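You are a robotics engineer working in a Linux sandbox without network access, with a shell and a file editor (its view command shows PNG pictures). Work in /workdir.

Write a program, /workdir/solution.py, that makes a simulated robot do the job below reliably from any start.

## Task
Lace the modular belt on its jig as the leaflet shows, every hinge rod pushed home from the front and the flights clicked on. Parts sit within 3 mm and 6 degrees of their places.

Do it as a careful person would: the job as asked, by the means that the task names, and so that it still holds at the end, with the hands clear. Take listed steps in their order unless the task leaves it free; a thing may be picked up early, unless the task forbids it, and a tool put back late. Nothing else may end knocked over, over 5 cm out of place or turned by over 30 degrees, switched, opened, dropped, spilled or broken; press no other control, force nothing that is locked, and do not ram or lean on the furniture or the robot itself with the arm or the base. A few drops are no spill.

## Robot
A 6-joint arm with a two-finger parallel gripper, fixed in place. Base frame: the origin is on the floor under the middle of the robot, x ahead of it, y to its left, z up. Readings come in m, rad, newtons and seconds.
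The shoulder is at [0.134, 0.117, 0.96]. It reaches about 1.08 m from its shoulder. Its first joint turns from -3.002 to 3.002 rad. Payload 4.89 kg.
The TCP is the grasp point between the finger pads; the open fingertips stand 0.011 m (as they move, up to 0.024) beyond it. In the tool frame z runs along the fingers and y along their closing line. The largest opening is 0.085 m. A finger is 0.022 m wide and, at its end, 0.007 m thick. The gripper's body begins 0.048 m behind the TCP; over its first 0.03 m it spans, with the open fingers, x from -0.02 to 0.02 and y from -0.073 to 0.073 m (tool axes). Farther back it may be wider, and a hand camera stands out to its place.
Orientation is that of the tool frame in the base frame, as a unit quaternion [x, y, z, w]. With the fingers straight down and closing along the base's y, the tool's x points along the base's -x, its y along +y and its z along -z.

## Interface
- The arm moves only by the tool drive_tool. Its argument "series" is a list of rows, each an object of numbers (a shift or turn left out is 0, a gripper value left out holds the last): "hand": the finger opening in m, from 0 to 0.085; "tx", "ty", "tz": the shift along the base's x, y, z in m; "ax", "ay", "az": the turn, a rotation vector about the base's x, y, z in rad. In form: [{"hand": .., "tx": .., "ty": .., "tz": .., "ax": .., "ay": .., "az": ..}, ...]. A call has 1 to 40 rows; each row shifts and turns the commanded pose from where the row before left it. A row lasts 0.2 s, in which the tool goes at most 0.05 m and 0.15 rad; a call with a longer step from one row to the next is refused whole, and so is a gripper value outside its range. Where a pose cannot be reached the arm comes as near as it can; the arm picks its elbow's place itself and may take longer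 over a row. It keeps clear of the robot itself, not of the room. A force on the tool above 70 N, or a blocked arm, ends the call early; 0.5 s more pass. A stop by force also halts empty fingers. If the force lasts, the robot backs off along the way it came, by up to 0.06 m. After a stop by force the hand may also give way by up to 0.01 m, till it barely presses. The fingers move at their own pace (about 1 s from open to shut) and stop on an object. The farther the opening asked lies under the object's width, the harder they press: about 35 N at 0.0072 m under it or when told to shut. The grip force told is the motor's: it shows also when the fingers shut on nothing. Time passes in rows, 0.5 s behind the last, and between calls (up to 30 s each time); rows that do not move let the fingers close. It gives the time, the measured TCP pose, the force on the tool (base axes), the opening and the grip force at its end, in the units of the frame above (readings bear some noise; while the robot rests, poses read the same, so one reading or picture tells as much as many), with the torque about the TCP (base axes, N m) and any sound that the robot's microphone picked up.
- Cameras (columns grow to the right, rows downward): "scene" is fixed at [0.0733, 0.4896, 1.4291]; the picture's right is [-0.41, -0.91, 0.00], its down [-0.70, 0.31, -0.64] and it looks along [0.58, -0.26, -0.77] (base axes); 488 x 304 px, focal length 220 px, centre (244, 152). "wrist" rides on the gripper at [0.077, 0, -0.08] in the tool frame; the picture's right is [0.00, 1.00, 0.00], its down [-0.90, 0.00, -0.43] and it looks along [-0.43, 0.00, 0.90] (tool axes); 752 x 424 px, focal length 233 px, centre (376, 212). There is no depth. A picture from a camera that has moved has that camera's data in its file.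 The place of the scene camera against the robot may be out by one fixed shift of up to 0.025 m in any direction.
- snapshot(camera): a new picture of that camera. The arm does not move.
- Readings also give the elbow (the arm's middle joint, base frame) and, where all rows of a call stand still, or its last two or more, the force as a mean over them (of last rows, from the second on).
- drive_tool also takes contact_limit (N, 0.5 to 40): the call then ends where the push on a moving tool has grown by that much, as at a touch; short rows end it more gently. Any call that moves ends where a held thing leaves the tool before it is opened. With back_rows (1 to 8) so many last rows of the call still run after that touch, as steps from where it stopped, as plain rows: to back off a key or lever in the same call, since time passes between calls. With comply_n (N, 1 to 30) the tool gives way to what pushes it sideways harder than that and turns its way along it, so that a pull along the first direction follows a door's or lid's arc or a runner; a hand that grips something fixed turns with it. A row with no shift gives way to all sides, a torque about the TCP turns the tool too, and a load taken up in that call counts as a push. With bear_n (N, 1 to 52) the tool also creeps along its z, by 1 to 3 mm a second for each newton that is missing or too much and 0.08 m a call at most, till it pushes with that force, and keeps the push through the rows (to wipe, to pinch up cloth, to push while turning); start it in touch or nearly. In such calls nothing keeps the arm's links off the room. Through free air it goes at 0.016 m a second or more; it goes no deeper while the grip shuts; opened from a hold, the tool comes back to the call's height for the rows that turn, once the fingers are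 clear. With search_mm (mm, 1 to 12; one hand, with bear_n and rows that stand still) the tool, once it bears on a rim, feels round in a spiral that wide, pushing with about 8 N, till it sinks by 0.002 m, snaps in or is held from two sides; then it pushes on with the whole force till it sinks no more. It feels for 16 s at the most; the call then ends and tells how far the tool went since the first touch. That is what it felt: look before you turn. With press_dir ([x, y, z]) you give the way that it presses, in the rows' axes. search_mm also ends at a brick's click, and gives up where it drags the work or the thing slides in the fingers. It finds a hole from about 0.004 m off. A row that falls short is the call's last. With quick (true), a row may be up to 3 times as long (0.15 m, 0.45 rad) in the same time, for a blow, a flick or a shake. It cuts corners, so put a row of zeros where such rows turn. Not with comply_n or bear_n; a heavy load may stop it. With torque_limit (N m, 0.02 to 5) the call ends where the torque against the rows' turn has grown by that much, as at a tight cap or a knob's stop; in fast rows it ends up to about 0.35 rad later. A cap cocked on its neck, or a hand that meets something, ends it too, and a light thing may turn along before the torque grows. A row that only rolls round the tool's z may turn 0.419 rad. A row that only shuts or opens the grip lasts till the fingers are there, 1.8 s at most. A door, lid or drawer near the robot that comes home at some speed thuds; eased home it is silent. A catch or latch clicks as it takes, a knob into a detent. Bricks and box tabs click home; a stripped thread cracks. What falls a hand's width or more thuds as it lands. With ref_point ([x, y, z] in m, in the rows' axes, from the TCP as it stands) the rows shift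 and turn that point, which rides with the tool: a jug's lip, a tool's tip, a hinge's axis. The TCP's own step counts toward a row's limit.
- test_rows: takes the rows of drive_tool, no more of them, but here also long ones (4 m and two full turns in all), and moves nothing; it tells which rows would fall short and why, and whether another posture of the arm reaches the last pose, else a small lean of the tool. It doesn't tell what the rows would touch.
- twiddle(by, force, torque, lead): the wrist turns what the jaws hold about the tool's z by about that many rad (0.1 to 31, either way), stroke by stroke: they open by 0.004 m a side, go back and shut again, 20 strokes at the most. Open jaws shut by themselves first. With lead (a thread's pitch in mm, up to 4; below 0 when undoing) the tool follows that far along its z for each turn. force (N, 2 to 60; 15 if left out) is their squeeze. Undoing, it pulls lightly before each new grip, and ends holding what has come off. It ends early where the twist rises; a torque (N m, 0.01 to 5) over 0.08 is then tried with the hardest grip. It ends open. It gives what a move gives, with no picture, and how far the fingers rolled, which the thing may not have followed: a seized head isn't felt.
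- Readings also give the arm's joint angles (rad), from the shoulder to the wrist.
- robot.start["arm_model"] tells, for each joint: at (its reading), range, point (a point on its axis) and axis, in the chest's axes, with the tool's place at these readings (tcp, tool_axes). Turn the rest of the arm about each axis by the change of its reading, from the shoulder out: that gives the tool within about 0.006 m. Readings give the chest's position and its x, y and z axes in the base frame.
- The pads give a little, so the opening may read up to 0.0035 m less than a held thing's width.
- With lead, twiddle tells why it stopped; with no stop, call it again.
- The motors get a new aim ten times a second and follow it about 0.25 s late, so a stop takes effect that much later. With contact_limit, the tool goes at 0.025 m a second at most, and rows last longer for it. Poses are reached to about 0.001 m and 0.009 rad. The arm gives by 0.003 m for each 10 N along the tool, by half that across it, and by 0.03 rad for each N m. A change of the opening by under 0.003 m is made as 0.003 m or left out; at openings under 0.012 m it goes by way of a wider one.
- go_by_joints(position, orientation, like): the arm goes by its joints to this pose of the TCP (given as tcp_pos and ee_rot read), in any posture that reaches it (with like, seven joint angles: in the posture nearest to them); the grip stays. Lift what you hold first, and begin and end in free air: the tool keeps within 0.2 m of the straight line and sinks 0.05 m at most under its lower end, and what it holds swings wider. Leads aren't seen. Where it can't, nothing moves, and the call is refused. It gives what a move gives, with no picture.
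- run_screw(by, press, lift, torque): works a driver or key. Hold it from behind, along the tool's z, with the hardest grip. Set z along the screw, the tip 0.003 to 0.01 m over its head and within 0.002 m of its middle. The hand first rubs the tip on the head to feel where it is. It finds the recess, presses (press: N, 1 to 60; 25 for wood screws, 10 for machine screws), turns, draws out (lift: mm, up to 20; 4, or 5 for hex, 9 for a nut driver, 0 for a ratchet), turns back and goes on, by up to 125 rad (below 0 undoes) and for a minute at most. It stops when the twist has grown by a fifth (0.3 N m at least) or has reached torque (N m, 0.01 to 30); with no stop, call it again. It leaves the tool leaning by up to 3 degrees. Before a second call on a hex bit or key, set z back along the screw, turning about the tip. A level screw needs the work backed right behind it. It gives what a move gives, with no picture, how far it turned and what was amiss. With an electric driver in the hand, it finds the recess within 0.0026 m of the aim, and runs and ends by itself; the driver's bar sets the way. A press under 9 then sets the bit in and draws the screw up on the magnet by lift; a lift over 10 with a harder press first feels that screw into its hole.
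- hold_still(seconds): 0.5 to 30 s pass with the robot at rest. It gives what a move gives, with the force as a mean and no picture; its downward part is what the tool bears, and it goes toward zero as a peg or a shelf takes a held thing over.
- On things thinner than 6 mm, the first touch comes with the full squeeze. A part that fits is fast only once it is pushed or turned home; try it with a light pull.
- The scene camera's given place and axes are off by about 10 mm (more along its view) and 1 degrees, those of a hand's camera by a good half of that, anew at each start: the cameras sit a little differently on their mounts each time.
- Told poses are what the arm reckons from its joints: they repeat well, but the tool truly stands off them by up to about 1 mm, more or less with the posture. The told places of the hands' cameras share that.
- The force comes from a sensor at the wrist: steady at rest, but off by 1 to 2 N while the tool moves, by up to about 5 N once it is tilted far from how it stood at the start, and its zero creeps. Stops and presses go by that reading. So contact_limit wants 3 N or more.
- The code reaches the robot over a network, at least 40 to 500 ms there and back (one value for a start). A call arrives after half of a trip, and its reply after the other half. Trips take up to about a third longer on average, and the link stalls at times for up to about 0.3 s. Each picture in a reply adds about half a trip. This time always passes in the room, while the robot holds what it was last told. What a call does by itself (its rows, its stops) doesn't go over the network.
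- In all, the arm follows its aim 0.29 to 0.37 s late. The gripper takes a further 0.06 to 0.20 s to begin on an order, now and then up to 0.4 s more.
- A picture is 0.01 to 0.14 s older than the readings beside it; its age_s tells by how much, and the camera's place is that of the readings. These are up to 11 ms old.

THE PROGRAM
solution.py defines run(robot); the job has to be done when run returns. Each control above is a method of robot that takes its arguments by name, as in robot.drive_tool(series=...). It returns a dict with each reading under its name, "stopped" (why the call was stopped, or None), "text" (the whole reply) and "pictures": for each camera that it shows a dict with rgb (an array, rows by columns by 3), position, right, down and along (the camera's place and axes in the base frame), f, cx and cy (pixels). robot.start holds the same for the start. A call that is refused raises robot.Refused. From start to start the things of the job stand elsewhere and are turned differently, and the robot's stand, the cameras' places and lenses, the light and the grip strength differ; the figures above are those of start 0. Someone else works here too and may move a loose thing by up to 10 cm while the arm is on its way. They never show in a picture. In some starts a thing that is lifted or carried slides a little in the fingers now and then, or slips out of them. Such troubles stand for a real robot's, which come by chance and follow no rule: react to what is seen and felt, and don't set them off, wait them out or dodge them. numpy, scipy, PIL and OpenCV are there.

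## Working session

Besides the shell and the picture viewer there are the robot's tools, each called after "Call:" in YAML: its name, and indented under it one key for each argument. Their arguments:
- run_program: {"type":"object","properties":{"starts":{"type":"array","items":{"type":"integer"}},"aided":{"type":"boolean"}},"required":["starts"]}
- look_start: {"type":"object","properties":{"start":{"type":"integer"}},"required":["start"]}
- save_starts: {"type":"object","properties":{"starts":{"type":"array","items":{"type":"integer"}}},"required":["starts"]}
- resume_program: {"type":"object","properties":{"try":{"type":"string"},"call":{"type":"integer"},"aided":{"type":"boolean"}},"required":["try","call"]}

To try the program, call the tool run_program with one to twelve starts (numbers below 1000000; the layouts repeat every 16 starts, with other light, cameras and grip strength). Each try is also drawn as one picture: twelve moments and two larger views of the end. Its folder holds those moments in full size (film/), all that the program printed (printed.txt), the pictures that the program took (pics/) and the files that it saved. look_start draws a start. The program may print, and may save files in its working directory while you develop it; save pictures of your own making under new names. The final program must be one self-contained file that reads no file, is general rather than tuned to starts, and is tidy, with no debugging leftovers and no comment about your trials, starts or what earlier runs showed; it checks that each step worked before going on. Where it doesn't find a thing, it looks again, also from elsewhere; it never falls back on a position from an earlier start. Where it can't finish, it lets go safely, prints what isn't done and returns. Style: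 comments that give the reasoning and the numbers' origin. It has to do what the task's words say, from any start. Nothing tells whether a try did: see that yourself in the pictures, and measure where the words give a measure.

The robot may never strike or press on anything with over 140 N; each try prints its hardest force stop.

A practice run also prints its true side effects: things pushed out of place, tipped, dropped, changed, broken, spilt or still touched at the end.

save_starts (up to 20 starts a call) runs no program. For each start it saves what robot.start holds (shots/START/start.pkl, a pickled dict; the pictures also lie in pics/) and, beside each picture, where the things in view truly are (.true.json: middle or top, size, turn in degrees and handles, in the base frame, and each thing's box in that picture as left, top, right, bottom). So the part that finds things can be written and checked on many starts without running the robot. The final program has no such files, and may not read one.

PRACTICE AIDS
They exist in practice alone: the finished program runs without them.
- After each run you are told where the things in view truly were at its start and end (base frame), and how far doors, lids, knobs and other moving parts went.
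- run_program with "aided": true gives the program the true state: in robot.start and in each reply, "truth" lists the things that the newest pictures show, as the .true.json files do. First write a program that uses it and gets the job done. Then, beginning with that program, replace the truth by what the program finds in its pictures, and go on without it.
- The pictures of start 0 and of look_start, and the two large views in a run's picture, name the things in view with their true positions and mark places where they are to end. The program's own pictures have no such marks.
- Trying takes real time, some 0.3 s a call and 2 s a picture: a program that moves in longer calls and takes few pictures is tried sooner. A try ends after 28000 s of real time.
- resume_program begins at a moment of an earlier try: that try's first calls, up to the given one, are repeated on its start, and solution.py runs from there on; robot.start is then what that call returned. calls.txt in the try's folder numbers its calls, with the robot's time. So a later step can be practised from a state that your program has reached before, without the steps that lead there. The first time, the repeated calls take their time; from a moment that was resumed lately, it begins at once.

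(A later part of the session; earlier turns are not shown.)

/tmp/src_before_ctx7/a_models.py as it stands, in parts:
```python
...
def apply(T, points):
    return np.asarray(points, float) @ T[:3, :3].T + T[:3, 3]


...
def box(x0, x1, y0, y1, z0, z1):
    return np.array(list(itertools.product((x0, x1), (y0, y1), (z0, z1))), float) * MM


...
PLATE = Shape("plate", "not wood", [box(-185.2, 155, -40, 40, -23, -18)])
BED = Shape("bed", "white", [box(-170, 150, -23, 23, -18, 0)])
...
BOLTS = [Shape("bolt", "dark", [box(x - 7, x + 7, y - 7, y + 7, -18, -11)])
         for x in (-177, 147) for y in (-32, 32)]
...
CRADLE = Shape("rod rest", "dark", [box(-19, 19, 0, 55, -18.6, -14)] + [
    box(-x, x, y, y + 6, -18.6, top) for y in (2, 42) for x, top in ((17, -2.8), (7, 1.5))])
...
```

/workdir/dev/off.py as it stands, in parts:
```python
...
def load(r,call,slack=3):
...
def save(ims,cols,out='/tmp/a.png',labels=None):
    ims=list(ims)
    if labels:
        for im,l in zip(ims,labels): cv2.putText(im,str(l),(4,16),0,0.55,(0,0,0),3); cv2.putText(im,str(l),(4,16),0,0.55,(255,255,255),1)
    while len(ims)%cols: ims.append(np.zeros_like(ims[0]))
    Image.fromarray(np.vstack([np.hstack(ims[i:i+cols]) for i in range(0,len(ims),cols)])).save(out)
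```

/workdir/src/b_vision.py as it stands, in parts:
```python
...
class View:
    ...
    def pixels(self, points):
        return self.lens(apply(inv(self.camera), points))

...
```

View /tmp/a.png

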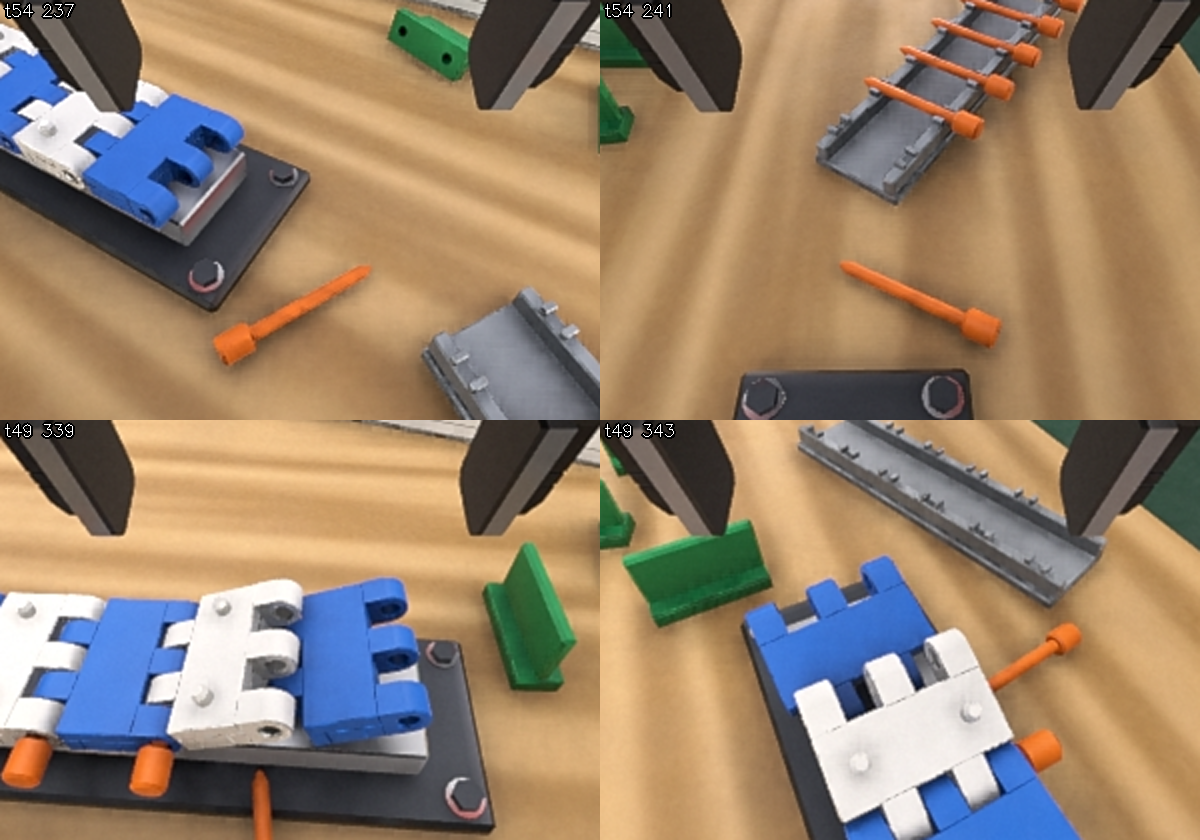

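```bash
cd /workdir; cat > /tmp/q.py <<'E'
import sys; sys.path.insert(0,'/workdir/dev')
from off import *
import glob
ims=[];labs=[]
def snaps(r): return sorted(int(f[-7:-4]) for f in glob.glob(r+'/s[0-9][0-9][0-9].pkl'))
def wire(v,items,box,k):
    im=cv2.resize(v.raw[box[1]:box[3],box[0]:box[2]],None,fx=k,fy=k,interpolation=cv2.INTER_CUBIC)
    for sh,T,col in items:
        for p in sh.pieces:
            px=(v.pixels(apply(T,p))+0.5-box[:2])*k-0.5
            for i in range(8):
                for b in (1,2,4):
                    if not i&b: cv2.line(im,tuple(px[i].round().astype(int)),tuple(px[i|b].round().astype(int)),col,1,cv2.LINE_AA)
    return im[::-1,::-1].copy()
for r,cs in (('029_start54',[237,241]),('026_start109',[172]),('026_start104',[290])):
    r='/workdir/runs/'+r
    for c in cs:
        c=max(k for k in snaps(r) if k<=c)
        job,v=load(r,c); ims.append(wire(v,[(PLATE,job.jig,(255,0,0)),(BED,job.jig,(0,255,255))]+[(b,job.jig,(255,255,0)) for b in BOLTS[2:]]+[(CRADLE,T,(0,255,0)) for T in job.cradles],(226,60,526,270),2)); labs.append(f'{r[-3:]} {c}')
save(ims,2,labels=labs)
E
python3 /tmp/q.py
```

```text
(no output)
```

View /tmp/a.png

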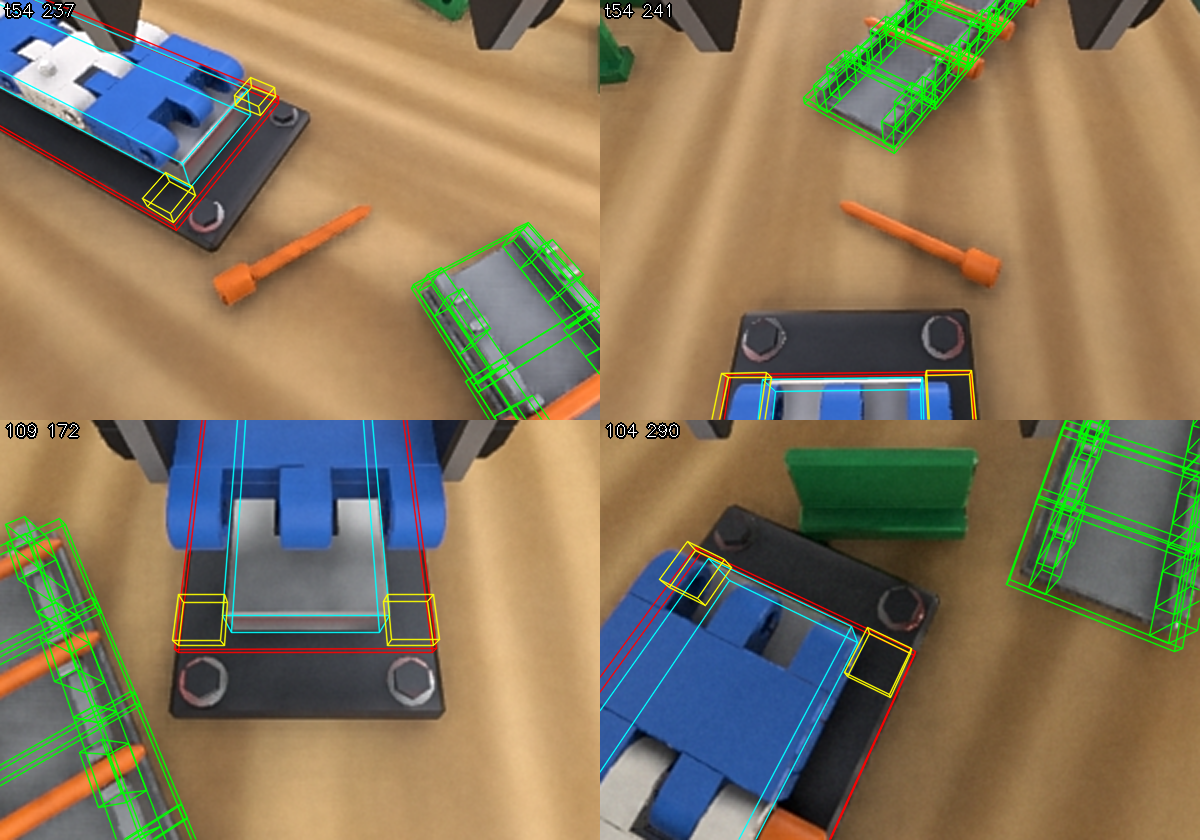

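```bash
cd /workdir && ls && wc -l src/*.py && cat src/a_models.py
```

```text
__pycache__
build.sh
dev
pics
runs
shots
solution.py
src
start0
  220 src/a_models.py
  512 src/b_vision.py
  254 src/c_arm.py
  328 src/d_cell.py
  361 src/e_hands.py
  238 src/f_job.py
 1913 total
"""Lace the modular belt on its jig, as the leaflet shows.

The leaflet's steps: seven modules go on the jig's teeth, starting at the red comb, plain and
studded by turns, each with its two-knuckle side toward the comb; six rods go into the six
hinges from the front; three flights are clicked onto the studded modules.

Everything is located by fitting the outline of a solid model to the wrist camera's pictures.
The jig doubles as the target on which that camera's mount is calibrated. Parts are measured
again in the fingers before they are set, and each step is checked by sight and by touch.

Poses are 4 x 4 matrices in the base frame, lengths are metres. The parts' sizes are written
in mm; they were measured in close pictures, scaled by the 40 mm pitch on the jig's label.
"""
import functools
import itertools

import cv2
import numpy as np
from scipy.spatial.transform import Rotation

MM = 1e-3
DEG = np.pi / 180
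UP = np.array([0.0, 0.0, 1.0])


class Trouble(Exception):
    """A step did not work out; the caller looks again and retries, or gives up."""


# ------------------------------------------------------------------------------ geometry

def pose(shift=(0, 0, 0), turn=(0, 0, 0)):
    T = np.eye(4)
    T[:3, :3] = cv2.Rodrigues(np.array(turn, float))[0]
    T[:3, 3] = shift
    return T


def shift(x=0, y=0, z=0):
    """A pure shift, given in mm."""
    return pose(np.array([x, y, z]) * MM)


def turn(x=0, y=0, z=0):
    """A pure turn, given as a rotation vector in degrees."""
    return pose(turn=np.array([x, y, z]) * DEG)


def inv(T):
    back = np.eye(4)
    back[:3, :3] = T[:3, :3].T
    back[:3, 3] = -T[:3, :3].T @ T[:3, 3]
    return back


def apply(T, points):
    return np.asarray(points, float) @ T[:3, :3].T + T[:3, 3]


def rotvec(R):
    return Rotation.from_matrix(R[:3, :3]).as_rotvec()


def misfit(place, T):
    """How far T lies from a place, in that place's axes: (shift in mm, turn in degrees)."""
    between = inv(place) @ T
    return between[:3, 3] / MM, rotvec(between) / DEG


def within(place, T, mm, degrees):
    off, turned = misfit(place, T)
    return np.linalg.norm(off) <= mm and np.linalg.norm(turned) <= degrees


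def bearing(vector):
    """The direction of a vector seen from above, in degrees."""
    return np.arctan2(vector[1], vector[0]) / DEG


def unit(vector):
    return vector / np.linalg.norm(vector)


def ramp(value, low, high):
    return np.clip((value - low) / (high - low), 0, 1)


# -------------------------------------------------------------------------------- models

def box(x0, x1, y0, y1, z0, z1):
    return np.array(list(itertools.product((x0, x1), (y0, y1), (z0, z1))), float) * MM


def hull(*corner_sets):
    """A convex piece is just its corners; its outline is taken when it is drawn."""
    return np.vstack(corner_sets)


def lathe(profile, axis):
    """A round piece about the y or z axis, from (height, radius) pairs."""
    angles = np.arange(16) * np.pi / 8
    ring = np.array([[r * np.cos(a), r * np.sin(a), h] for h, r in profile for a in angles])
    return (ring if axis == "z" else ring[:, [0, 2, 1]]) * MM


def knuckle(side, y0, y1):
    """A hinge knuckle: 14 mm across, its bore half a pitch from the module's middle."""
    arc = [(20 + 7 * np.cos(a), 7 + 7 * np.sin(a)) for a in np.linspace(-90, 90, 13) * DEG]
    return np.array([[side * x, y, z] for x, z in arc + [(10, 0), (10, 14)]
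                     for y in (y0, y1)]) * MM


class Shape:
    """A solid of one colour, made of convex pieces."""

    def __init__(self, name, colour, pieces):
        self.name, self.colour, self.pieces = name, colour, pieces
        self.corners = np.vstack(pieces)
        self.low, self.high = self.corners.min(0), self.corners.max(0)
        self.middle = (self.low + self.high) / 2

    def resting(self, attitude, gap=0):
        """The pose with this attitude, centred over the origin, `gap` mm above z = 0."""
        x, y, _ = apply(attitude, self.middle)
        return pose([-x, -y, gap * MM - apply(attitude, self.corners)[:, 2].min()]) @ attitude


PITCH = 40          # mm, from the jig's label
BED_HEIGHT = 24     # mm from the bench top to the jig's bed
BENCH_GUESS = 0.74  # m, a usual bench height; only for the first search, the jig gives the rest

# Module: origin under its middle, x toward the three knuckles, y along the hinges.
_LINK = [box(-11.75, 11.75, -27.7, 27.7, 0, 14), knuckle(1, -5.2, 5.2),
         knuckle(1, 17.3, 27.7), knuckle(1, -17.3, -27.7),
         knuckle(-1, 6.45, 16.15), knuckle(-1, -6.45, -16.15)]
_STUD = lathe([(14, 2.9), (17.65, 2.9), (19.35, 1.75)], "z")
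PLAIN = Shape("plain module", "blue", _LINK)
STUDDED = Shape("studded module", "white",
                _LINK + [apply(shift(y=y), _STUD) for y in (-18, 18)])
MODULES = PLAIN, STUDDED
BOUNDS = Shape("box round a module", None, [box(-27, 27, -28, 28, 0, 14)])
# Rod: origin under the head, y toward the point.
ROD = Shape("rod", "orange", [lathe([(-12.8, 4.6), (-11.8, 5.6), (-1, 5.6), (0, 4.6)], "y"),
                              lathe([(-1, 2.8), (52, 2.8), (56.1, 1)], "y")])
HEAD = Shape("rod's head", "orange", ROD.pieces[:1])
# Flight: origin under its foot, y along it, z up the chamfered blade.
FLIGHT = Shape("flight", "green",
               [box(-9.85, 9.85, -27.7, 27.7, 0, 8.7),
                hull(box(-2.8, 2.8, -26.3, 26.3, 3, 35.6), box(-1.4, 1.4, -27.7, 27.7, 3, 35.6),
                     box(-1.4, 1.4, -26.3, 26.3, 3, 37))])

# Jig: origin on the bed at the middle tooth, x away from the red comb, y toward the back.
_TOOTH = hull(box(-5.6, 5.6, -9.6, 9.6, 0, 3.1), box(-3.1, 3.1, -6.9, 6.9, 3.1, 7))
TEETH = Shape("teeth", "spot", [apply(shift(x=k * PITCH), _TOOTH) for k in range(-3, 4)])
PLATE = Shape("plate", "not wood", [box(-185.2, 155, -40, 40, -23, -18)])
BED = Shape("bed", "white", [box(-170, 150, -23, 23, -18, 0)])
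COMB = Shape("comb", "red", [box(-168, -137, -28, 28, 0, 14)])
COMB_TOP = np.array([-156, 0, 14]) * MM
BOLTS = [Shape("bolt", "dark", [box(x - 7, x + 7, y - 7, y + 7, -18, -11)])
         for x in (-177, 147) for y in (-32, 32)]
JIG = [TEETH, PLATE, BED, COMB] + BOLTS
# Leaflet: origin in the middle of its lower edge; z runs up the sheet, which leans back.
SHEET = Shape("leaflet", "white", [box(-212, 212, 0, 2, 0, 306)])
SHEET_LEAN = turn(x=-30)
# For keeping clear of it: the sheet with 8 mm to spare, and its foot, in the bench's axes.
PLACARD = Shape("leaflet", "white", [box(-220, 220, -6, 10, 0, 314)])
FOOT = Shape("leaflet's foot", "white", [box(-220, 220, 0, 165, 0, 4)])
# The stretch of the rod rest under one rod, in that rod's frame: floor, rails and their posts.
CRADLE = Shape("rod rest", "dark", [box(-19, 19, 0, 55, -18.6, -14)] + [
    box(-x, x, y, y + 6, -18.6, top) for y in (2, 42) for x, top in ((17, -2.8), (7, 1.5))])
# What the hand needs free round the belt: all that stands higher than a module on the bench.
WORKROOM = Shape("room to work", None, [box(-165, 165, -120, 60, -3, 100)])

# The ways in which a part can be set down, the useful one first. The hand cannot turn a part
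# through much more than 105 degrees over the bench, so an overturned module is let go leaning
# on its knuckles, from where it topples upright. The last ways only take it somewhere roomier.
# A fallen flight lies on its foot's edge and its blade's tip, a rod on its head and its point.
_LINK_WAYS = turn(), turn(y=75), turn(y=-75), turn(y=180), turn(x=90), turn(x=-90)
RESTS = {shape: [shape.resting(attitude) for attitude in attitudes] for shape, attitudes in (
    (PLAIN, _LINK_WAYS), (STUDDED, _LINK_WAYS), (ROD, [turn(x=-3)]),
    (FLIGHT, (turn(), turn(y=104), turn(y=-104), turn(x=90), turn(x=-90))))}
# A flight may also lie with its blade on the jig's plate, or stand on that blade.
FLIGHT_LIES = [FLIGHT.resting(turn(y=angle)) for angle in (0, 104, 90, 180)]
CRADLED_ROD = ROD.resting(turn(), gap=13)

# The finished belt in the jig's frame, in the leaflet's order. A hinge lies half a pitch
# behind a module, 7 mm up; a rod is home when its head meets the 56 mm wide belt.
BELT = ([(MODULES[k % 2], shift(x=(k - 3) * PITCH)) for k in range(7)]
        + [(ROD, shift((k - 2.5) * PITCH, -28, 7)) for k in range(6)]
        + [(FLIGHT, shift((k - 3) * PITCH, 0, 14)) for k in (1, 3, 5)])


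def comes_to_lie(shape, rest):
    """Where a part ends that is let go in this rest; a leaning module rolls on by 18 mm."""
    leaning = shape in MODULES and 0.1 < rest[2, 2] < 0.9
    return shift(x=-18 * np.sign(rest[0, 2])) if leaning else rest


def finger_length(opening):
    """How far the fingertips stand beyond the TCP (mm): they swing on an arc as they shut.

    The ends are the robot's data; the values between were felt on the bench top.
    """
    return float(np.interp(opening / MM, (11, 20, 40, 56, 70, 85), (24.3, 24, 22.7, 20, 16.5, 11)))


def hand_pieces(opening):
    """The fingers, their links and the palm in the tool frame, as the wrist camera sees them."""
    gap, tip = opening / MM / 2, finger_length(opening)
    side = [box(-11, 11, gap, gap + 7.5, tip - 38, tip),
            hull(box(-8, 8, gap + 7, gap + 13, tip - 5, tip - 4),
                 box(-8, 8, gap + 7, gap + 17, tip - 42, tip - 41)),
            hull(box(-14, 14, gap + 3, gap + 14, tip - 46, tip - 36),
                 box(-20, 20, gap + 2, gap + 14, tip - 58, tip - 57),
                 box(-20, 20, 6, 20, -76, -75)),
            hull(box(-14, 14, gap + 10, gap + 32, tip - 54, tip - 42),
                 box(-14, 14, 25, 50 + gap / 2, -76, -75))]
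    return side + [piece * [1, -1, 1] for piece in side] + [box(-30, 30, -38, 38, -76, -62)]
```

```bash
cd /workdir && cat src/b_vision.py
```

```text
# -------------------------------------------------------------------------------- vision

# The colour maps below are ratios between channels, taken after the bench's pine has been
# scaled to this tone; that takes out brightness and colour cast.
PINE = np.array([210.0, 170.0, 115.0])
NEAR = 20 * MM  # nothing nearer to the lens than this is drawn


def pine_mask(rgb):
    hue, saturation, value = cv2.split(cv2.cvtColor(rgb, cv2.COLOR_RGB2HSV))
    return (hue > 10) & (hue < 25) & (saturation > 55) & (saturation < 170) & (value > 70)


def sample(image, pixels):
    """The image at fractional pixels, which are given as an array (rows, columns, 2)."""
    pixels = np.asarray(pixels, np.float32)
    return cv2.remap(image, pixels[..., 0], pixels[..., 1], cv2.INTER_CUBIC,
                     borderMode=cv2.BORDER_REPLICATE)


def paint(size, outlines):
    """A mask (rows, columns) that is 1 inside the convex hull of each set of pixels."""
    mask = np.zeros(size, np.uint8)
    for pixels in outlines:
        sixteenths = np.round(np.clip(pixels, -20000, 20000) * 16).astype(np.int32)
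        cv2.fillConvexPoly(mask, cv2.convexHull(sixteenths), 1, cv2.LINE_8, 4)
    return mask


def grow(mask, pixels):
    return cv2.dilate(mask, cv2.getStructuringElement(cv2.MORPH_ELLIPSE, (2 * pixels + 1,) * 2))


class View:
    """One picture, with the pose of the camera that took it."""

    def __init__(self, picture, mount=np.eye(4)):
        raw = np.ascontiguousarray(picture["rgb"], np.uint8)
        self.pine = pine_mask(raw)
        gain = PINE / np.median(raw[self.pine], 0) if self.pine.mean() > 0.02 else 1
        self.rgb = (raw * gain).astype(np.float32)
        self.size = raw.shape[:2]
        self.focal = picture["f"]
        self.centre = np.array([picture["cx"], picture["cy"]]) - 0.5
        axes = np.stack([picture["right"], picture["down"], picture["along"]], 1)
        self.told = pose(picture["position"], rotvec(axes))
        self.camera = self.told @ mount
        self.blocked = np.zeros(self.size, np.uint8)
        self.maps = {}

    def colour(self, name):
        """A map from 0 to 1 of how surely each pixel has this colour.

        Each ramp spans the gap between a part's own ratio and that of its nearest
        look-alike: the jig's steel for blue, the floor for green, shaded pine for orange.
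        """
        if name not in self.maps:
            r, g, b = cv2.split(self.rgb + 4)
            rules = {
                "blue": lambda: ramp((b - r) / (b + r), 0.16, 0.32),
                "green": lambda: ramp((g - np.maximum(r, b)) / (g + np.maximum(r, b)), 0.06, 0.2),
                "orange": lambda: ramp((r - g) / (r + g), 0.15, 0.23) * ramp(g / b, 1.1, 1.4),
                "red": lambda: ramp((r - g) / (r + g), 0.1, 0.22) * ramp(g / b, 1.35, 1.15),
                "not wood": lambda: ramp(b / r, 0.62, 0.85),
                "white": lambda: (self.colour("not wood") * ramp(g, 60, 110)
                                  * ramp(np.maximum(b, g) / r, 1.7, 1.4)),
                "dark": lambda: ramp(g, 120, 70),
                # Darker than its surroundings, however the steel bed happens to shine.
                "spot": lambda: ramp(g / cv2.morphologyEx(g, cv2.MORPH_CLOSE, np.ones((41, 41))),
                                     0.85, 0.55),
            }
            self.maps[name] = rules[name]().astype(np.float32)
        return self.maps[name]

    def lens(self, seen):
        """Pixels of points given in the camera's frame."""
        return seen[..., :2] / np.maximum(seen[..., 2:], 5 * MM) * self.focal + self.centre

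    def pixels(self, points):
        return self.lens(apply(inv(self.camera), points))

    def on_level(self, pixels, height):
        """Where the rays through these pixels meet a level plane."""
        slopes = (np.asarray(pixels, float) - self.centre) / self.focal
        rays = np.concatenate([slopes, np.ones_like(slopes[..., :1])], -1) @ self.camera[:3, :3].T
        eye = self.camera[:3, 3]
        return eye + rays * (height - eye[2]) / np.minimum(rays[..., 2:], -1e-3)

    def lookup(self, image, points, otherwise):
        """An image's values where these points appear, `otherwise` outside the picture."""
        pixels = self.pixels(points)
        seen = self.inside(pixels)
        column, row = np.moveaxis(np.round(pixels * seen[..., None]).astype(int), -1, 0)
        return np.where(seen, image[row, column], otherwise)

    def cover(self, pieces):
        """The mask of convex pieces given in the base frame."""
        outlines = []
        for piece in pieces:
            seen = apply(inv(self.camera), piece)
            # What reaches behind the lens is cut off just before it.
            ahead, behind = seen[seen[:, 2] > NEAR], seen[seen[:, 2] <= NEAR][:, None]
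            cuts = ahead + (behind - ahead) * (ahead[:, 2:] - NEAR) / (ahead - behind)[..., 2:]
            if len(ahead):
                outlines.append(self.lens(np.vstack([ahead, cuts.reshape(-1, 3)])))
        return paint(self.size, outlines)

    def inside(self, pixels, margin=0):
        return ((pixels >= margin) & (pixels <= np.array(self.size[::-1]) - 1 - margin)).all(-1)


def placed(shape, T):
    return [apply(T, piece) for piece in shape.pieces]


def outline(view, to_camera, shape, blocked):
    """Points along a shape's visible outline: (model points, pixels, outward normals)."""
    rims = []
    for piece in shape.pieces:
        seen = apply(to_camera, piece)
        if seen[:, 2].min() > NEAR:
            pixels = view.lens(seen)
            order = cv2.convexHull(pixels.astype(np.float32), returnPoints=False)[:, 0]
            sides = np.roll(pixels[order], -1, 0) - pixels[order]
            lengths = np.linalg.norm(sides, axis=1) + 1e-9
            normals = sides[:, ::-1] * [1, -1] / lengths[:, None]
            rims.append((piece[order], seen[order, 2], pixels[order], sides, lengths, normals))
    found = [np.zeros((0, 7))]
    for rim in rims:
        corners, depths, starts, sides, lengths, normals = rim
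        marks = np.r_[0, np.cumsum(lengths)]
        along = np.arange(1, marks[-1], max(1.5, marks[-1] / 250))
        i = np.searchsorted(marks, along) - 1
        j = (i + 1) % len(corners)
        share = (along - marks[i]) / lengths[i]
        pixels = starts[i] + sides[i] * share[:, None]
        keep = view.inside(pixels, 4)
        # Blur rounds sharp corners off, and where two pieces meet there is no outline.
        for mark in marks[:-1][(normals * np.roll(normals, 1, 0)).sum(1) < 0.7]:
            keep &= abs((along - mark + marks[-1] / 2) % marks[-1] - marks[-1] / 2) > 1.2
        for other in rims:
            if other is not rim:
                beyond = (pixels + 1.5 * normals[i]) @ other[5].T - (other[2] * other[5]).sum(1)
                keep &= beyond.max(1) > 0.5
        share = (share * depths[i] / (share * depths[i] + (1 - share) * depths[j]))[:, None]
        found.append(np.c_[corners[i] * (1 - share) + corners[j] * share, pixels, normals[i]][keep])
    found = np.vstack(found)
    column, row = np.round(found[:, 3:5]).astype(int).T
    found = found[blocked[row, column] == 0]
    return found[:, :3], found[:, 3:5], found[:, 5:]


def find_edges(view, colour, pixels, normals, reach):
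    """How far along each normal the picture's edge lies (pixels), and whether there is one.

    The edge is the steepest change in the picture at which the part's colour ends.
    """
    steps = np.arange(-reach - 2.5, reach + 2.6, 0.5)
    lines = pixels[:, None] + normals[:, None] * steps[:, None]
    across = (normals[:, ::-1] * [-0.7, 0.7])[:, None]
    profile = sum(sample(view.rgb, lines + k * across) for k in (-1, 0, 1)) / 3
    likeness = sample(view.colour(colour), lines)
    slope = np.linalg.norm(profile[:, 2:] - profile[:, :-2], axis=2)
    before, here, after = slope[:, 2:-4], slope[:, 3:-3], slope[:, 4:-2]
    ends = np.clip(likeness[:, :-8] - likeness[:, 8:], 0, 1)
    steps = steps[4:-4]
    merit = here * ends * ((here > before) & (here >= after) & (ends > 0.25) & (here > 5))
    best = np.arange(len(pixels)), (merit * np.exp(-0.5 * (steps / (reach + 0.5)) ** 2)).argmax(1)
    bend = np.minimum(before[best] - 2 * here[best] + after[best], -1e-6)
    fine = np.clip((before[best] - after[best]) / (2 * bend), -0.5, 0.5)
    return steps[best[1]] + 0.5 * fine, merit[best] > 0


class Fit:
    """Fits a pose so that a model's outline falls on the edges of one or more pictures.

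    `layers` lists (view, shape, mask of hidden pixels). The pose may move from `guess` along
    and about the axes of `frame`; `spread` gives the expected size of these six moves (mm and
    degrees) and `mount_spread` that of the camera's on its mount. A last unknown takes up
    the fraction of a pixel by which blur fattens or thins every outline.
    """
    NOISE = 0.5  # pixels; more than one edge's own scatter, since neighbours err together

    def __init__(self, layers, guess, frame, spread, reaches=(5, 4, 3, 2, 2, 1.5),
                 mount_spread=(0,) * 6, start=(0,) * 6):
        self.guess, self.frame = guess, frame
        self.scale = np.r_[spread, mount_spread, 0.3]
        free = np.flatnonzero(self.scale)
        x = np.r_[start, np.zeros(7)]
        self.support = self.count = 0
        for reach in reaches:
            edges, total = self._edges(x, layers, reach)
            if sum(len(edge[1]) for edge in edges) < 8:
                self.support = 0
                break
            for _ in range(3):
                errors = self._errors(x, edges)
                slopes = np.stack([self._errors(x + 0.01 * np.eye(13)[k], edges) - errors
                                   for k in free], 1) * 100 / self.NOISE
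                weighted = slopes.T / (1 + (errors / (0.3 * reach)) ** 2)
                prior = self.scale[free] ** -2.0
                x[free] -= np.linalg.solve(weighted @ slopes + np.diag(prior),
                                           weighted @ errors / self.NOISE + prior * x[free])
            self.count = int((abs(self._errors(x, edges)) < 0.8).sum())
            self.support = self.count / total
        self.moved = x[:6]
        self.pose, self.mount = self._poses(x)

    def _poses(self, x):
        moved = self.frame @ pose(x[:3] * MM, x[3:6] * DEG) @ inv(self.frame) @ self.guess
        return moved, pose(x[6:9] * MM, x[9:12] * DEG)

    def _edges(self, x, layers, reach):
        T, mount = self._poses(x)
        edges, total = [], 0
        for view, shape, hidden in layers:
            points, pixels, normals = outline(view, inv(view.camera @ mount) @ T, shape, hidden)
            if len(points):
                off, good = find_edges(view, shape.colour, pixels, normals, reach)
                edges.append((view, points[good], normals[good],
                              ((pixels * normals).sum(1) + off)[good]))
                total += len(points)
        return edges, total

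    def _errors(self, x, edges):
        T, mount = self._poses(x)
        return np.concatenate([
            (view.lens(apply(inv(view.camera @ mount) @ T, points)) * normals).sum(1) + x[12] - at
            for view, points, normals, at in edges])


def agreement(view, shape, T, hidden):
    """How well a part's colour fills its silhouette and stops there.

    Gives the share that is filled, the share of a rim round it that has the colour too, and
    the share of the silhouette that is in view at all.
    """
    pixels = view.pixels(apply(T, shape.corners))
    body = view.cover(placed(shape, T))
    rim = grow(body, 4) - grow(body, 1)
    likeness = view.colour(shape.colour)
    seen, seen_rim = (body > 0) & (hidden == 0), (rim > 0) & (hidden == 0)
    if seen.sum() < 20 or not seen_rim.any():
        return 0.0, 1.0, 0.0
    return (likeness[seen].mean(), likeness[seen_rim].mean(),
            seen.sum() / body.sum() * view.inside(pixels).mean())


def match_silhouettes(view, shape, signs, window, guesses):
    """Slides each guess's silhouette over a window of the picture.

    `signs` is +1 on the part's colour, -1 off it and 0 where the picture is hidden. Gives
    (score, pose) for each guess, the best first.
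    """
    zoom = min(1.0, 36 / np.ptp(view.pixels(apply(guesses[0], shape.corners)), axis=0).max())
    corner = np.array(window[:2], float)
    warp = np.c_[np.eye(2) * zoom, -corner * zoom]
    patch = cv2.warpAffine(signs, warp, tuple(np.ceil((window[2:] - corner) * zoom).astype(int)))
    results = []
    for T in guesses:
        pieces = [view.pixels(piece) * zoom for piece in placed(shape, T)]
        low = np.vstack(pieces).min(0) - 3
        size = np.ceil(np.vstack(pieces).max(0) - low + 4).astype(int)[::-1]
        if (size > patch.shape).any():
            continue
        body = paint(size, [piece - low for piece in pieces])
        kernel = 2.0 * body - grow(body, 2)
        scores = cv2.matchTemplate(patch, kernel.astype(np.float32), cv2.TM_CCORR)
        _, best, _, at = cv2.minMaxLoc(scores)
        middle = apply(T, shape.middle)
        moved = view.on_level(view.pixels(middle) + corner + (np.array(at) - low) / zoom, middle[2])
        results.append((best / abs(kernel).sum(), pose(moved - middle) @ T))
    return sorted(results, key=lambda result: -result[0])


def settle(view, shape, guess, hidden, spread=(20, 20, 0.5, 0.5, 0.5, 20)):
    """Fits a part that rests on something level: it is free to slide and turn, little more."""
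    return Fit([(view, shape, hidden)], guess, pose(apply(guess, shape.middle)), spread)


def merit(view, shape, fit, hidden):
    """From 0 to 1: how surely the picture shows this part at the fitted pose."""
    filled, spilt, visible = agreement(view, shape, fit.pose, hidden)
    return (filled - spilt) * (0.4 + 0.6 * fit.support) * ramp(visible, 0.45, 0.7)


def find_parts(view, shape, bench, hidden, wanted):
    """All parts of one shape that rest on the bench where `wanted(point)`: [(merit, pose)]."""
    likeness = view.colour(shape.colour) * (hidden == 0)
    signs = ((2 * likeness - 1) * (hidden == 0)).astype(np.float32)
    count, labels, blobs, middles = cv2.connectedComponentsWithStats(
        (likeness > 0.5).astype(np.uint8))
    found = []
    for label in sorted(range(1, count), key=lambda label: -blobs[label, 4]):
        left, top, width, height, area = blobs[label]
        spot = view.on_level(middles[label], bench + 10 * MM) - 10 * MM * UP
        if area < 20 or not wanted(spot):
            continue
        body = view.cover(placed(shape, pose(spot) @ RESTS[shape][0]))
        if not 0.25 * body.sum() < area < 6 * body.sum():
            continue
        pad = 0.6 * np.ptp(view.pixels(spot + shape.corners), axis=0).max() + 6
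        window = np.array([left - pad, top - pad, left + width + pad, top + height + pad])
        rests = FLIGHT_LIES if shape is FLIGHT else RESTS[shape][:1]
        if shape is ROD:
            # A rod's size hardly tells its height, but the grey of the rest round it does.
            blob = (labels == label).astype(np.uint8)
            around = (grow(blob, 7) > grow(blob, 2)) & (hidden == 0)
            if view.colour("not wood")[around].sum() > around.sum() / 4:
                rests = [CRADLED_ROD]
        # A thin rod misses its silhouette sooner than a broad part does, when turned.
        guesses = [pose(spot) @ turn(z=yaw) @ rest for rest in rests
                   for yaw in range(0, 360, 6 if shape is ROD else 10)]
        # One blob may be two parts that touch in the picture.
        for _ in range(1 + (area > 1.4 * body.sum())):
            fits, tried = [], []
            for score, T in match_silhouettes(view, shape, signs, window, guesses):
                if score < 0.35 or len(tried) == 4:
                    break
                if not any(within(other, T, 6, 13) for other in tried):
                    tried.append(T)
                    fit = settle(view, shape, T, hidden)
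                    fits.append((merit(view, shape, fit, hidden), fit.pose))
            best = max(fits, key=lambda result: result[0], default=(0, None))
            if best[0] < 0.45:
                break
            found.append(best)
            signs[grow(view.cover(placed(shape, best[1])), 1) > 0] = -0.5
    return found


def guess_stray(sights, shape, cloud, sunk):
    """Rough poses, the best first, at which a part fills its colour's patch in all the pictures.

    Many random poses round the densest spot of that colour each feel their own way downhill.
    """
    def strayed(points):
        return np.mean([view.lookup(image, points, 1) for view, image in maps], 0)

    def costs_of(spots, turns):
        points = spots[:, None] + skin @ turns.as_matrix().transpose(0, 2, 1)
        short = [np.clip(extents - (view.pixels(points) @ compass).max(1), 0, 12).mean(1)
                 for view, extents in patches]
        return strayed(points).mean(1) + np.mean(short, 0) / 3 + sunk(points) / 5

    # A point costs nothing on the colour, 1 where it is hidden, and 1 more for each pixel beside.
    maps = []
    for view, hidden in sights:
        coloured = (view.colour(shape.colour) > 0.5) & (hidden == 0)
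        beside = cv2.distanceTransform(np.uint8(~coloured & (hidden == 0)), cv2.DIST_L2, 3)
        maps.append((view, ~coloured + np.minimum(beside, 12)))
    cloud = cloud[strayed(cloud) < 0.7]
    if len(cloud) < 5:
        return []
    dice = np.random.default_rng(0)
    near = np.linalg.norm(dice.choice(cloud, (100, 1)) - cloud, axis=2) < 40 * MM
    cloud = cloud[near[(near @ (1 - strayed(cloud))).argmax()]]
    # The part must also reach as far as that patch does, in each of twelve directions.
    compass = np.array([[np.cos(a), np.sin(a)] for a in np.arange(12) * np.pi / 6]).T
    patches = []
    for view, image in maps:
        pixels = np.argwhere((image == 0) & (grow(view.cover([cloud]), 4) > 0))[:, ::-1]
        patches += [(view, (pixels @ compass).max(0))] if len(pixels) else []
    chords = np.vstack([dice.choice(piece, (120 // len(shape.pieces), 2))
                        for piece in shape.pieces])
    share = dice.beta(0.3, 0.3, (len(chords), 1))  # mostly near the pieces' corners
    skin = chords[:, 0] * share + chords[:, 1] * (1 - share) - shape.middle
    spots, turns = dice.choice(cloud, 2000), Rotation.from_quat(dice.normal(size=(2000, 4)))
    costs = costs_of(spots, turns)
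    for rounds, stride, kept in ((20, 5, 600), (40, 2.5, 200), (80, 1, 200)):  # strides in mm
        for k in range(rounds):
            steps = dice.normal(size=(len(spots), 3)) * stride
            new_spots = spots + steps * MM * (k % 2 == 0)
            new_turns = Rotation.from_rotvec(steps / 25 * (k % 2)) * turns
            new_costs = costs_of(new_spots, new_turns)
            down = new_costs < costs
            for old, new in ((spots, new_spots), (turns, new_turns), (costs, new_costs)):
                old[down] = new[down]
        best = np.argsort(costs)[:kept]
        spots, turns, costs = spots[best], turns[best], costs[best]
    return [pose(spot, vector) @ pose(-shape.middle)
            for spot, vector in zip(spots, turns.as_rotvec())]


def find_stray(sights, shape, cloud, sunk, hints):
    """A part that lies any way up among these points, or at a hinted pose: (merit, pose) or None.

    `sights` lists (view, mask of the pixels that tell nothing) from several sides;
    `sunk(points)` tells how many mm a set of points reaches into solid things.
    """
    layers = [(view, shape, hidden) for view, hidden in sights]
    tried, found = list(hints), []
    for T in guess_stray(sights, shape, cloud, sunk):
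        if len(tried) < 12 and not any(look_alike(shape, other, T, 5) for other in tried):
            tried.append(T)
    for T in tried:
        fit = Fit(layers, T, pose(apply(T, shape.middle)), (8, 8, 8, 15, 15, 15),
                  (8, 6, 4, 3, 2, 2, 1.5))
        filled, spilt, _ = np.median([agreement(view, shape, fit.pose, hidden)
                                      for view, hidden in sights], 0)
        sure = (filled - spilt) * ramp(sunk(apply(fit.pose, shape.pieces[0])), 5, 1)
        found.append((fit.count * sure, fit.support * sure, fit.pose))
    return max(found, key=lambda result: result[0])[1:] if found else None


def tell_faces(views, T):
    """A module's pose, turned over if need be: its outline is the same upside down.

    The pocket for the tooth, 12 by 20 mm, is a dark patch in the underside.
    """
    def squareness(view, T):
        clear = not view.lookup(view.blocked, apply(T, pocket), 1).any()
        return clear * unit(T[:3, 3] - view.camera[:3, 3]) @ T[:3, 2]

    pocket = grid(range(-4, 5, 2), range(-8, 9, 2), [0])
    face = grid((-9, 9), range(-24, 25, 4), [0])
    over = shift(z=7) @ turn(x=180) @ shift(z=-7)
    view, under = max(itertools.product(views, (T, T @ over)), key=lambda pair: squareness(*pair))
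    light = [view.lookup(view.rgb.sum(2), apply(under, points), 0) for points in (pocket, face)]
    return under if np.percentile(light[0], 15) < 0.8 * np.median(light[1]) else under @ over


def look_alike(shape, one, other, mm):
    """Whether each piece at one pose has a piece at the other within so many mm."""
    middles = np.array([piece.mean(0) for piece in shape.pieces])
    if len(middles) < 3:
        # Two middles in a line say too little; a flight's ends and a rod's point add to them.
        x, _, z = shape.middle
        middles = np.vstack([middles, [x, shape.low[1], z], [x, shape.high[1], z]])
    gaps = np.linalg.norm(apply(one, middles)[:, None] - apply(other, middles), axis=2)
    return gaps.min(1).max() < mm * MM


def best_probed(view, probes, spots, yaws):
    """The level pose at which sets of probe points fall best on their colours: (score, pose).

    `probes` lists (points, colour, sign); the score runs from 0 to 1.
    """
    best = (0.0, None)
    probes = [(points, np.where(view.blocked, 0.4, 0.5 + sign * (view.colour(colour) - 0.5)))
              for points, colour, sign in probes]
    for yaw in yaws:
        attitude = turn(z=yaw)
        scores = np.mean([view.lookup(image, spots[:, None] + apply(attitude, points), 0.4).mean(1)
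                          for points, image in probes], 0)
        if scores.max() > best[0]:
            best = scores.max(), pose(spots[scores.argmax()]) @ attitude
    return best


def grid(xs, ys, zs):
    return np.array(list(itertools.product(xs, ys, zs)), float) * MM


def jig_layers(view, jig, others=()):
    """The outlines that locate the jig: its teeth on the bed and its plate on the bench."""
    def hidden(shapes):
        pieces = [piece for shape in shapes for piece in placed(shape, jig)]
        return view.blocked | grow(view.cover(pieces + list(others)), 3)
    return [(view, TEETH, hidden([COMB])), (view, PLATE, hidden([COMB, BED] + BOLTS))]


def spot_jig(view, combs, yaws):
    """The jig's pose, or None, given some places for the top of its comb and some yaws."""
    teeth = np.arange(-3, 4) * PITCH
    probes = [(grid(teeth, (-3, 0, 3), [5]), "spot", 1),
              (grid(teeth + PITCH / 2, (-14, 0, 14), [0]), "white", 1),
              (grid(teeth, (-34, 34), [-18]), "dark", 1),
              (grid((-163, -156), (-20, 0, 20), [14]), "red", 1),
              (hull(grid(teeth, (-50, 50), [-24]), grid([168], (-20, 0, 20), [-24])),
               "not wood", -1)]
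    probes = [(points - COMB_TOP, colour, sign) for points, colour, sign in probes]
    score, T = best_probed(view, probes, combs, yaws)
    if score < 0.62:
        return None
    T = T @ pose(-COMB_TOP)
    fit = Fit(jig_layers(view, T), T, T, (20, 20, 20, 0, 0, 5), (6, 5, 4, 3, 2, 2))
    return fit.pose if fit.support > 0.5 else None


def find_jig(view):
    """The jig's pose from one picture, or None. Each red patch is tried as its comb."""
    _, _, blobs, middles = cv2.connectedComponentsWithStats(
        (view.colour("red") > 0.4).astype(np.uint8))
    middles = middles[1:][np.argsort(-blobs[1:, 4])[:8]]
    near = range(-15, 16, 5)
    for rise in (0, -0.03, 0.03, -0.06, 0.06) if len(middles) else ():
        level = BENCH_GUESS + rise + BED_HEIGHT * MM + COMB_TOP[2]
        combs = (view.on_level(middles, level)[:, None] + grid(near, near, [0])).reshape(-1, 3)
        jig = spot_jig(view, combs, range(0, 360, 2))
        if jig is not None:
            # The teeth look alike one pitch along; only the comb tells which is which.
            filled, _, visible = agreement(view, COMB, jig, view.blocked)
            if filled > 0.45 and visible > 0.8:
                return jig
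    return None


def find_leaflet(view, jig):
    """The leaflet's pose, or None. It stands behind the jig, facing about the same way."""
    along, rise = np.linspace(-195, 195, 9), np.linspace(15, 150, 4)
    probes = [(apply(SHEET_LEAN, grid(along, [0], [12])), "white", 1),
              (apply(SHEET_LEAN, grid((-200, 200), [0], rise)), "white", 1),
              (grid(along, [-14], [0]), "white", -1),
              (apply(SHEET_LEAN, grid((-230, 230), [0], rise)), "white", -1)]
    spots = apply(jig, grid(range(-300, 301, 12), range(80, 501, 12), [-BED_HEIGHT]))
    score, T = best_probed(view, probes, spots, bearing(jig[:, 0]) + np.arange(-39, 40, 3))
    if score < 0.7:
        return None
    return Fit([(view, SHEET, view.blocked)], T @ SHEET_LEAN, T, (15, 15, 0, 1, 0, 3)).pose
```

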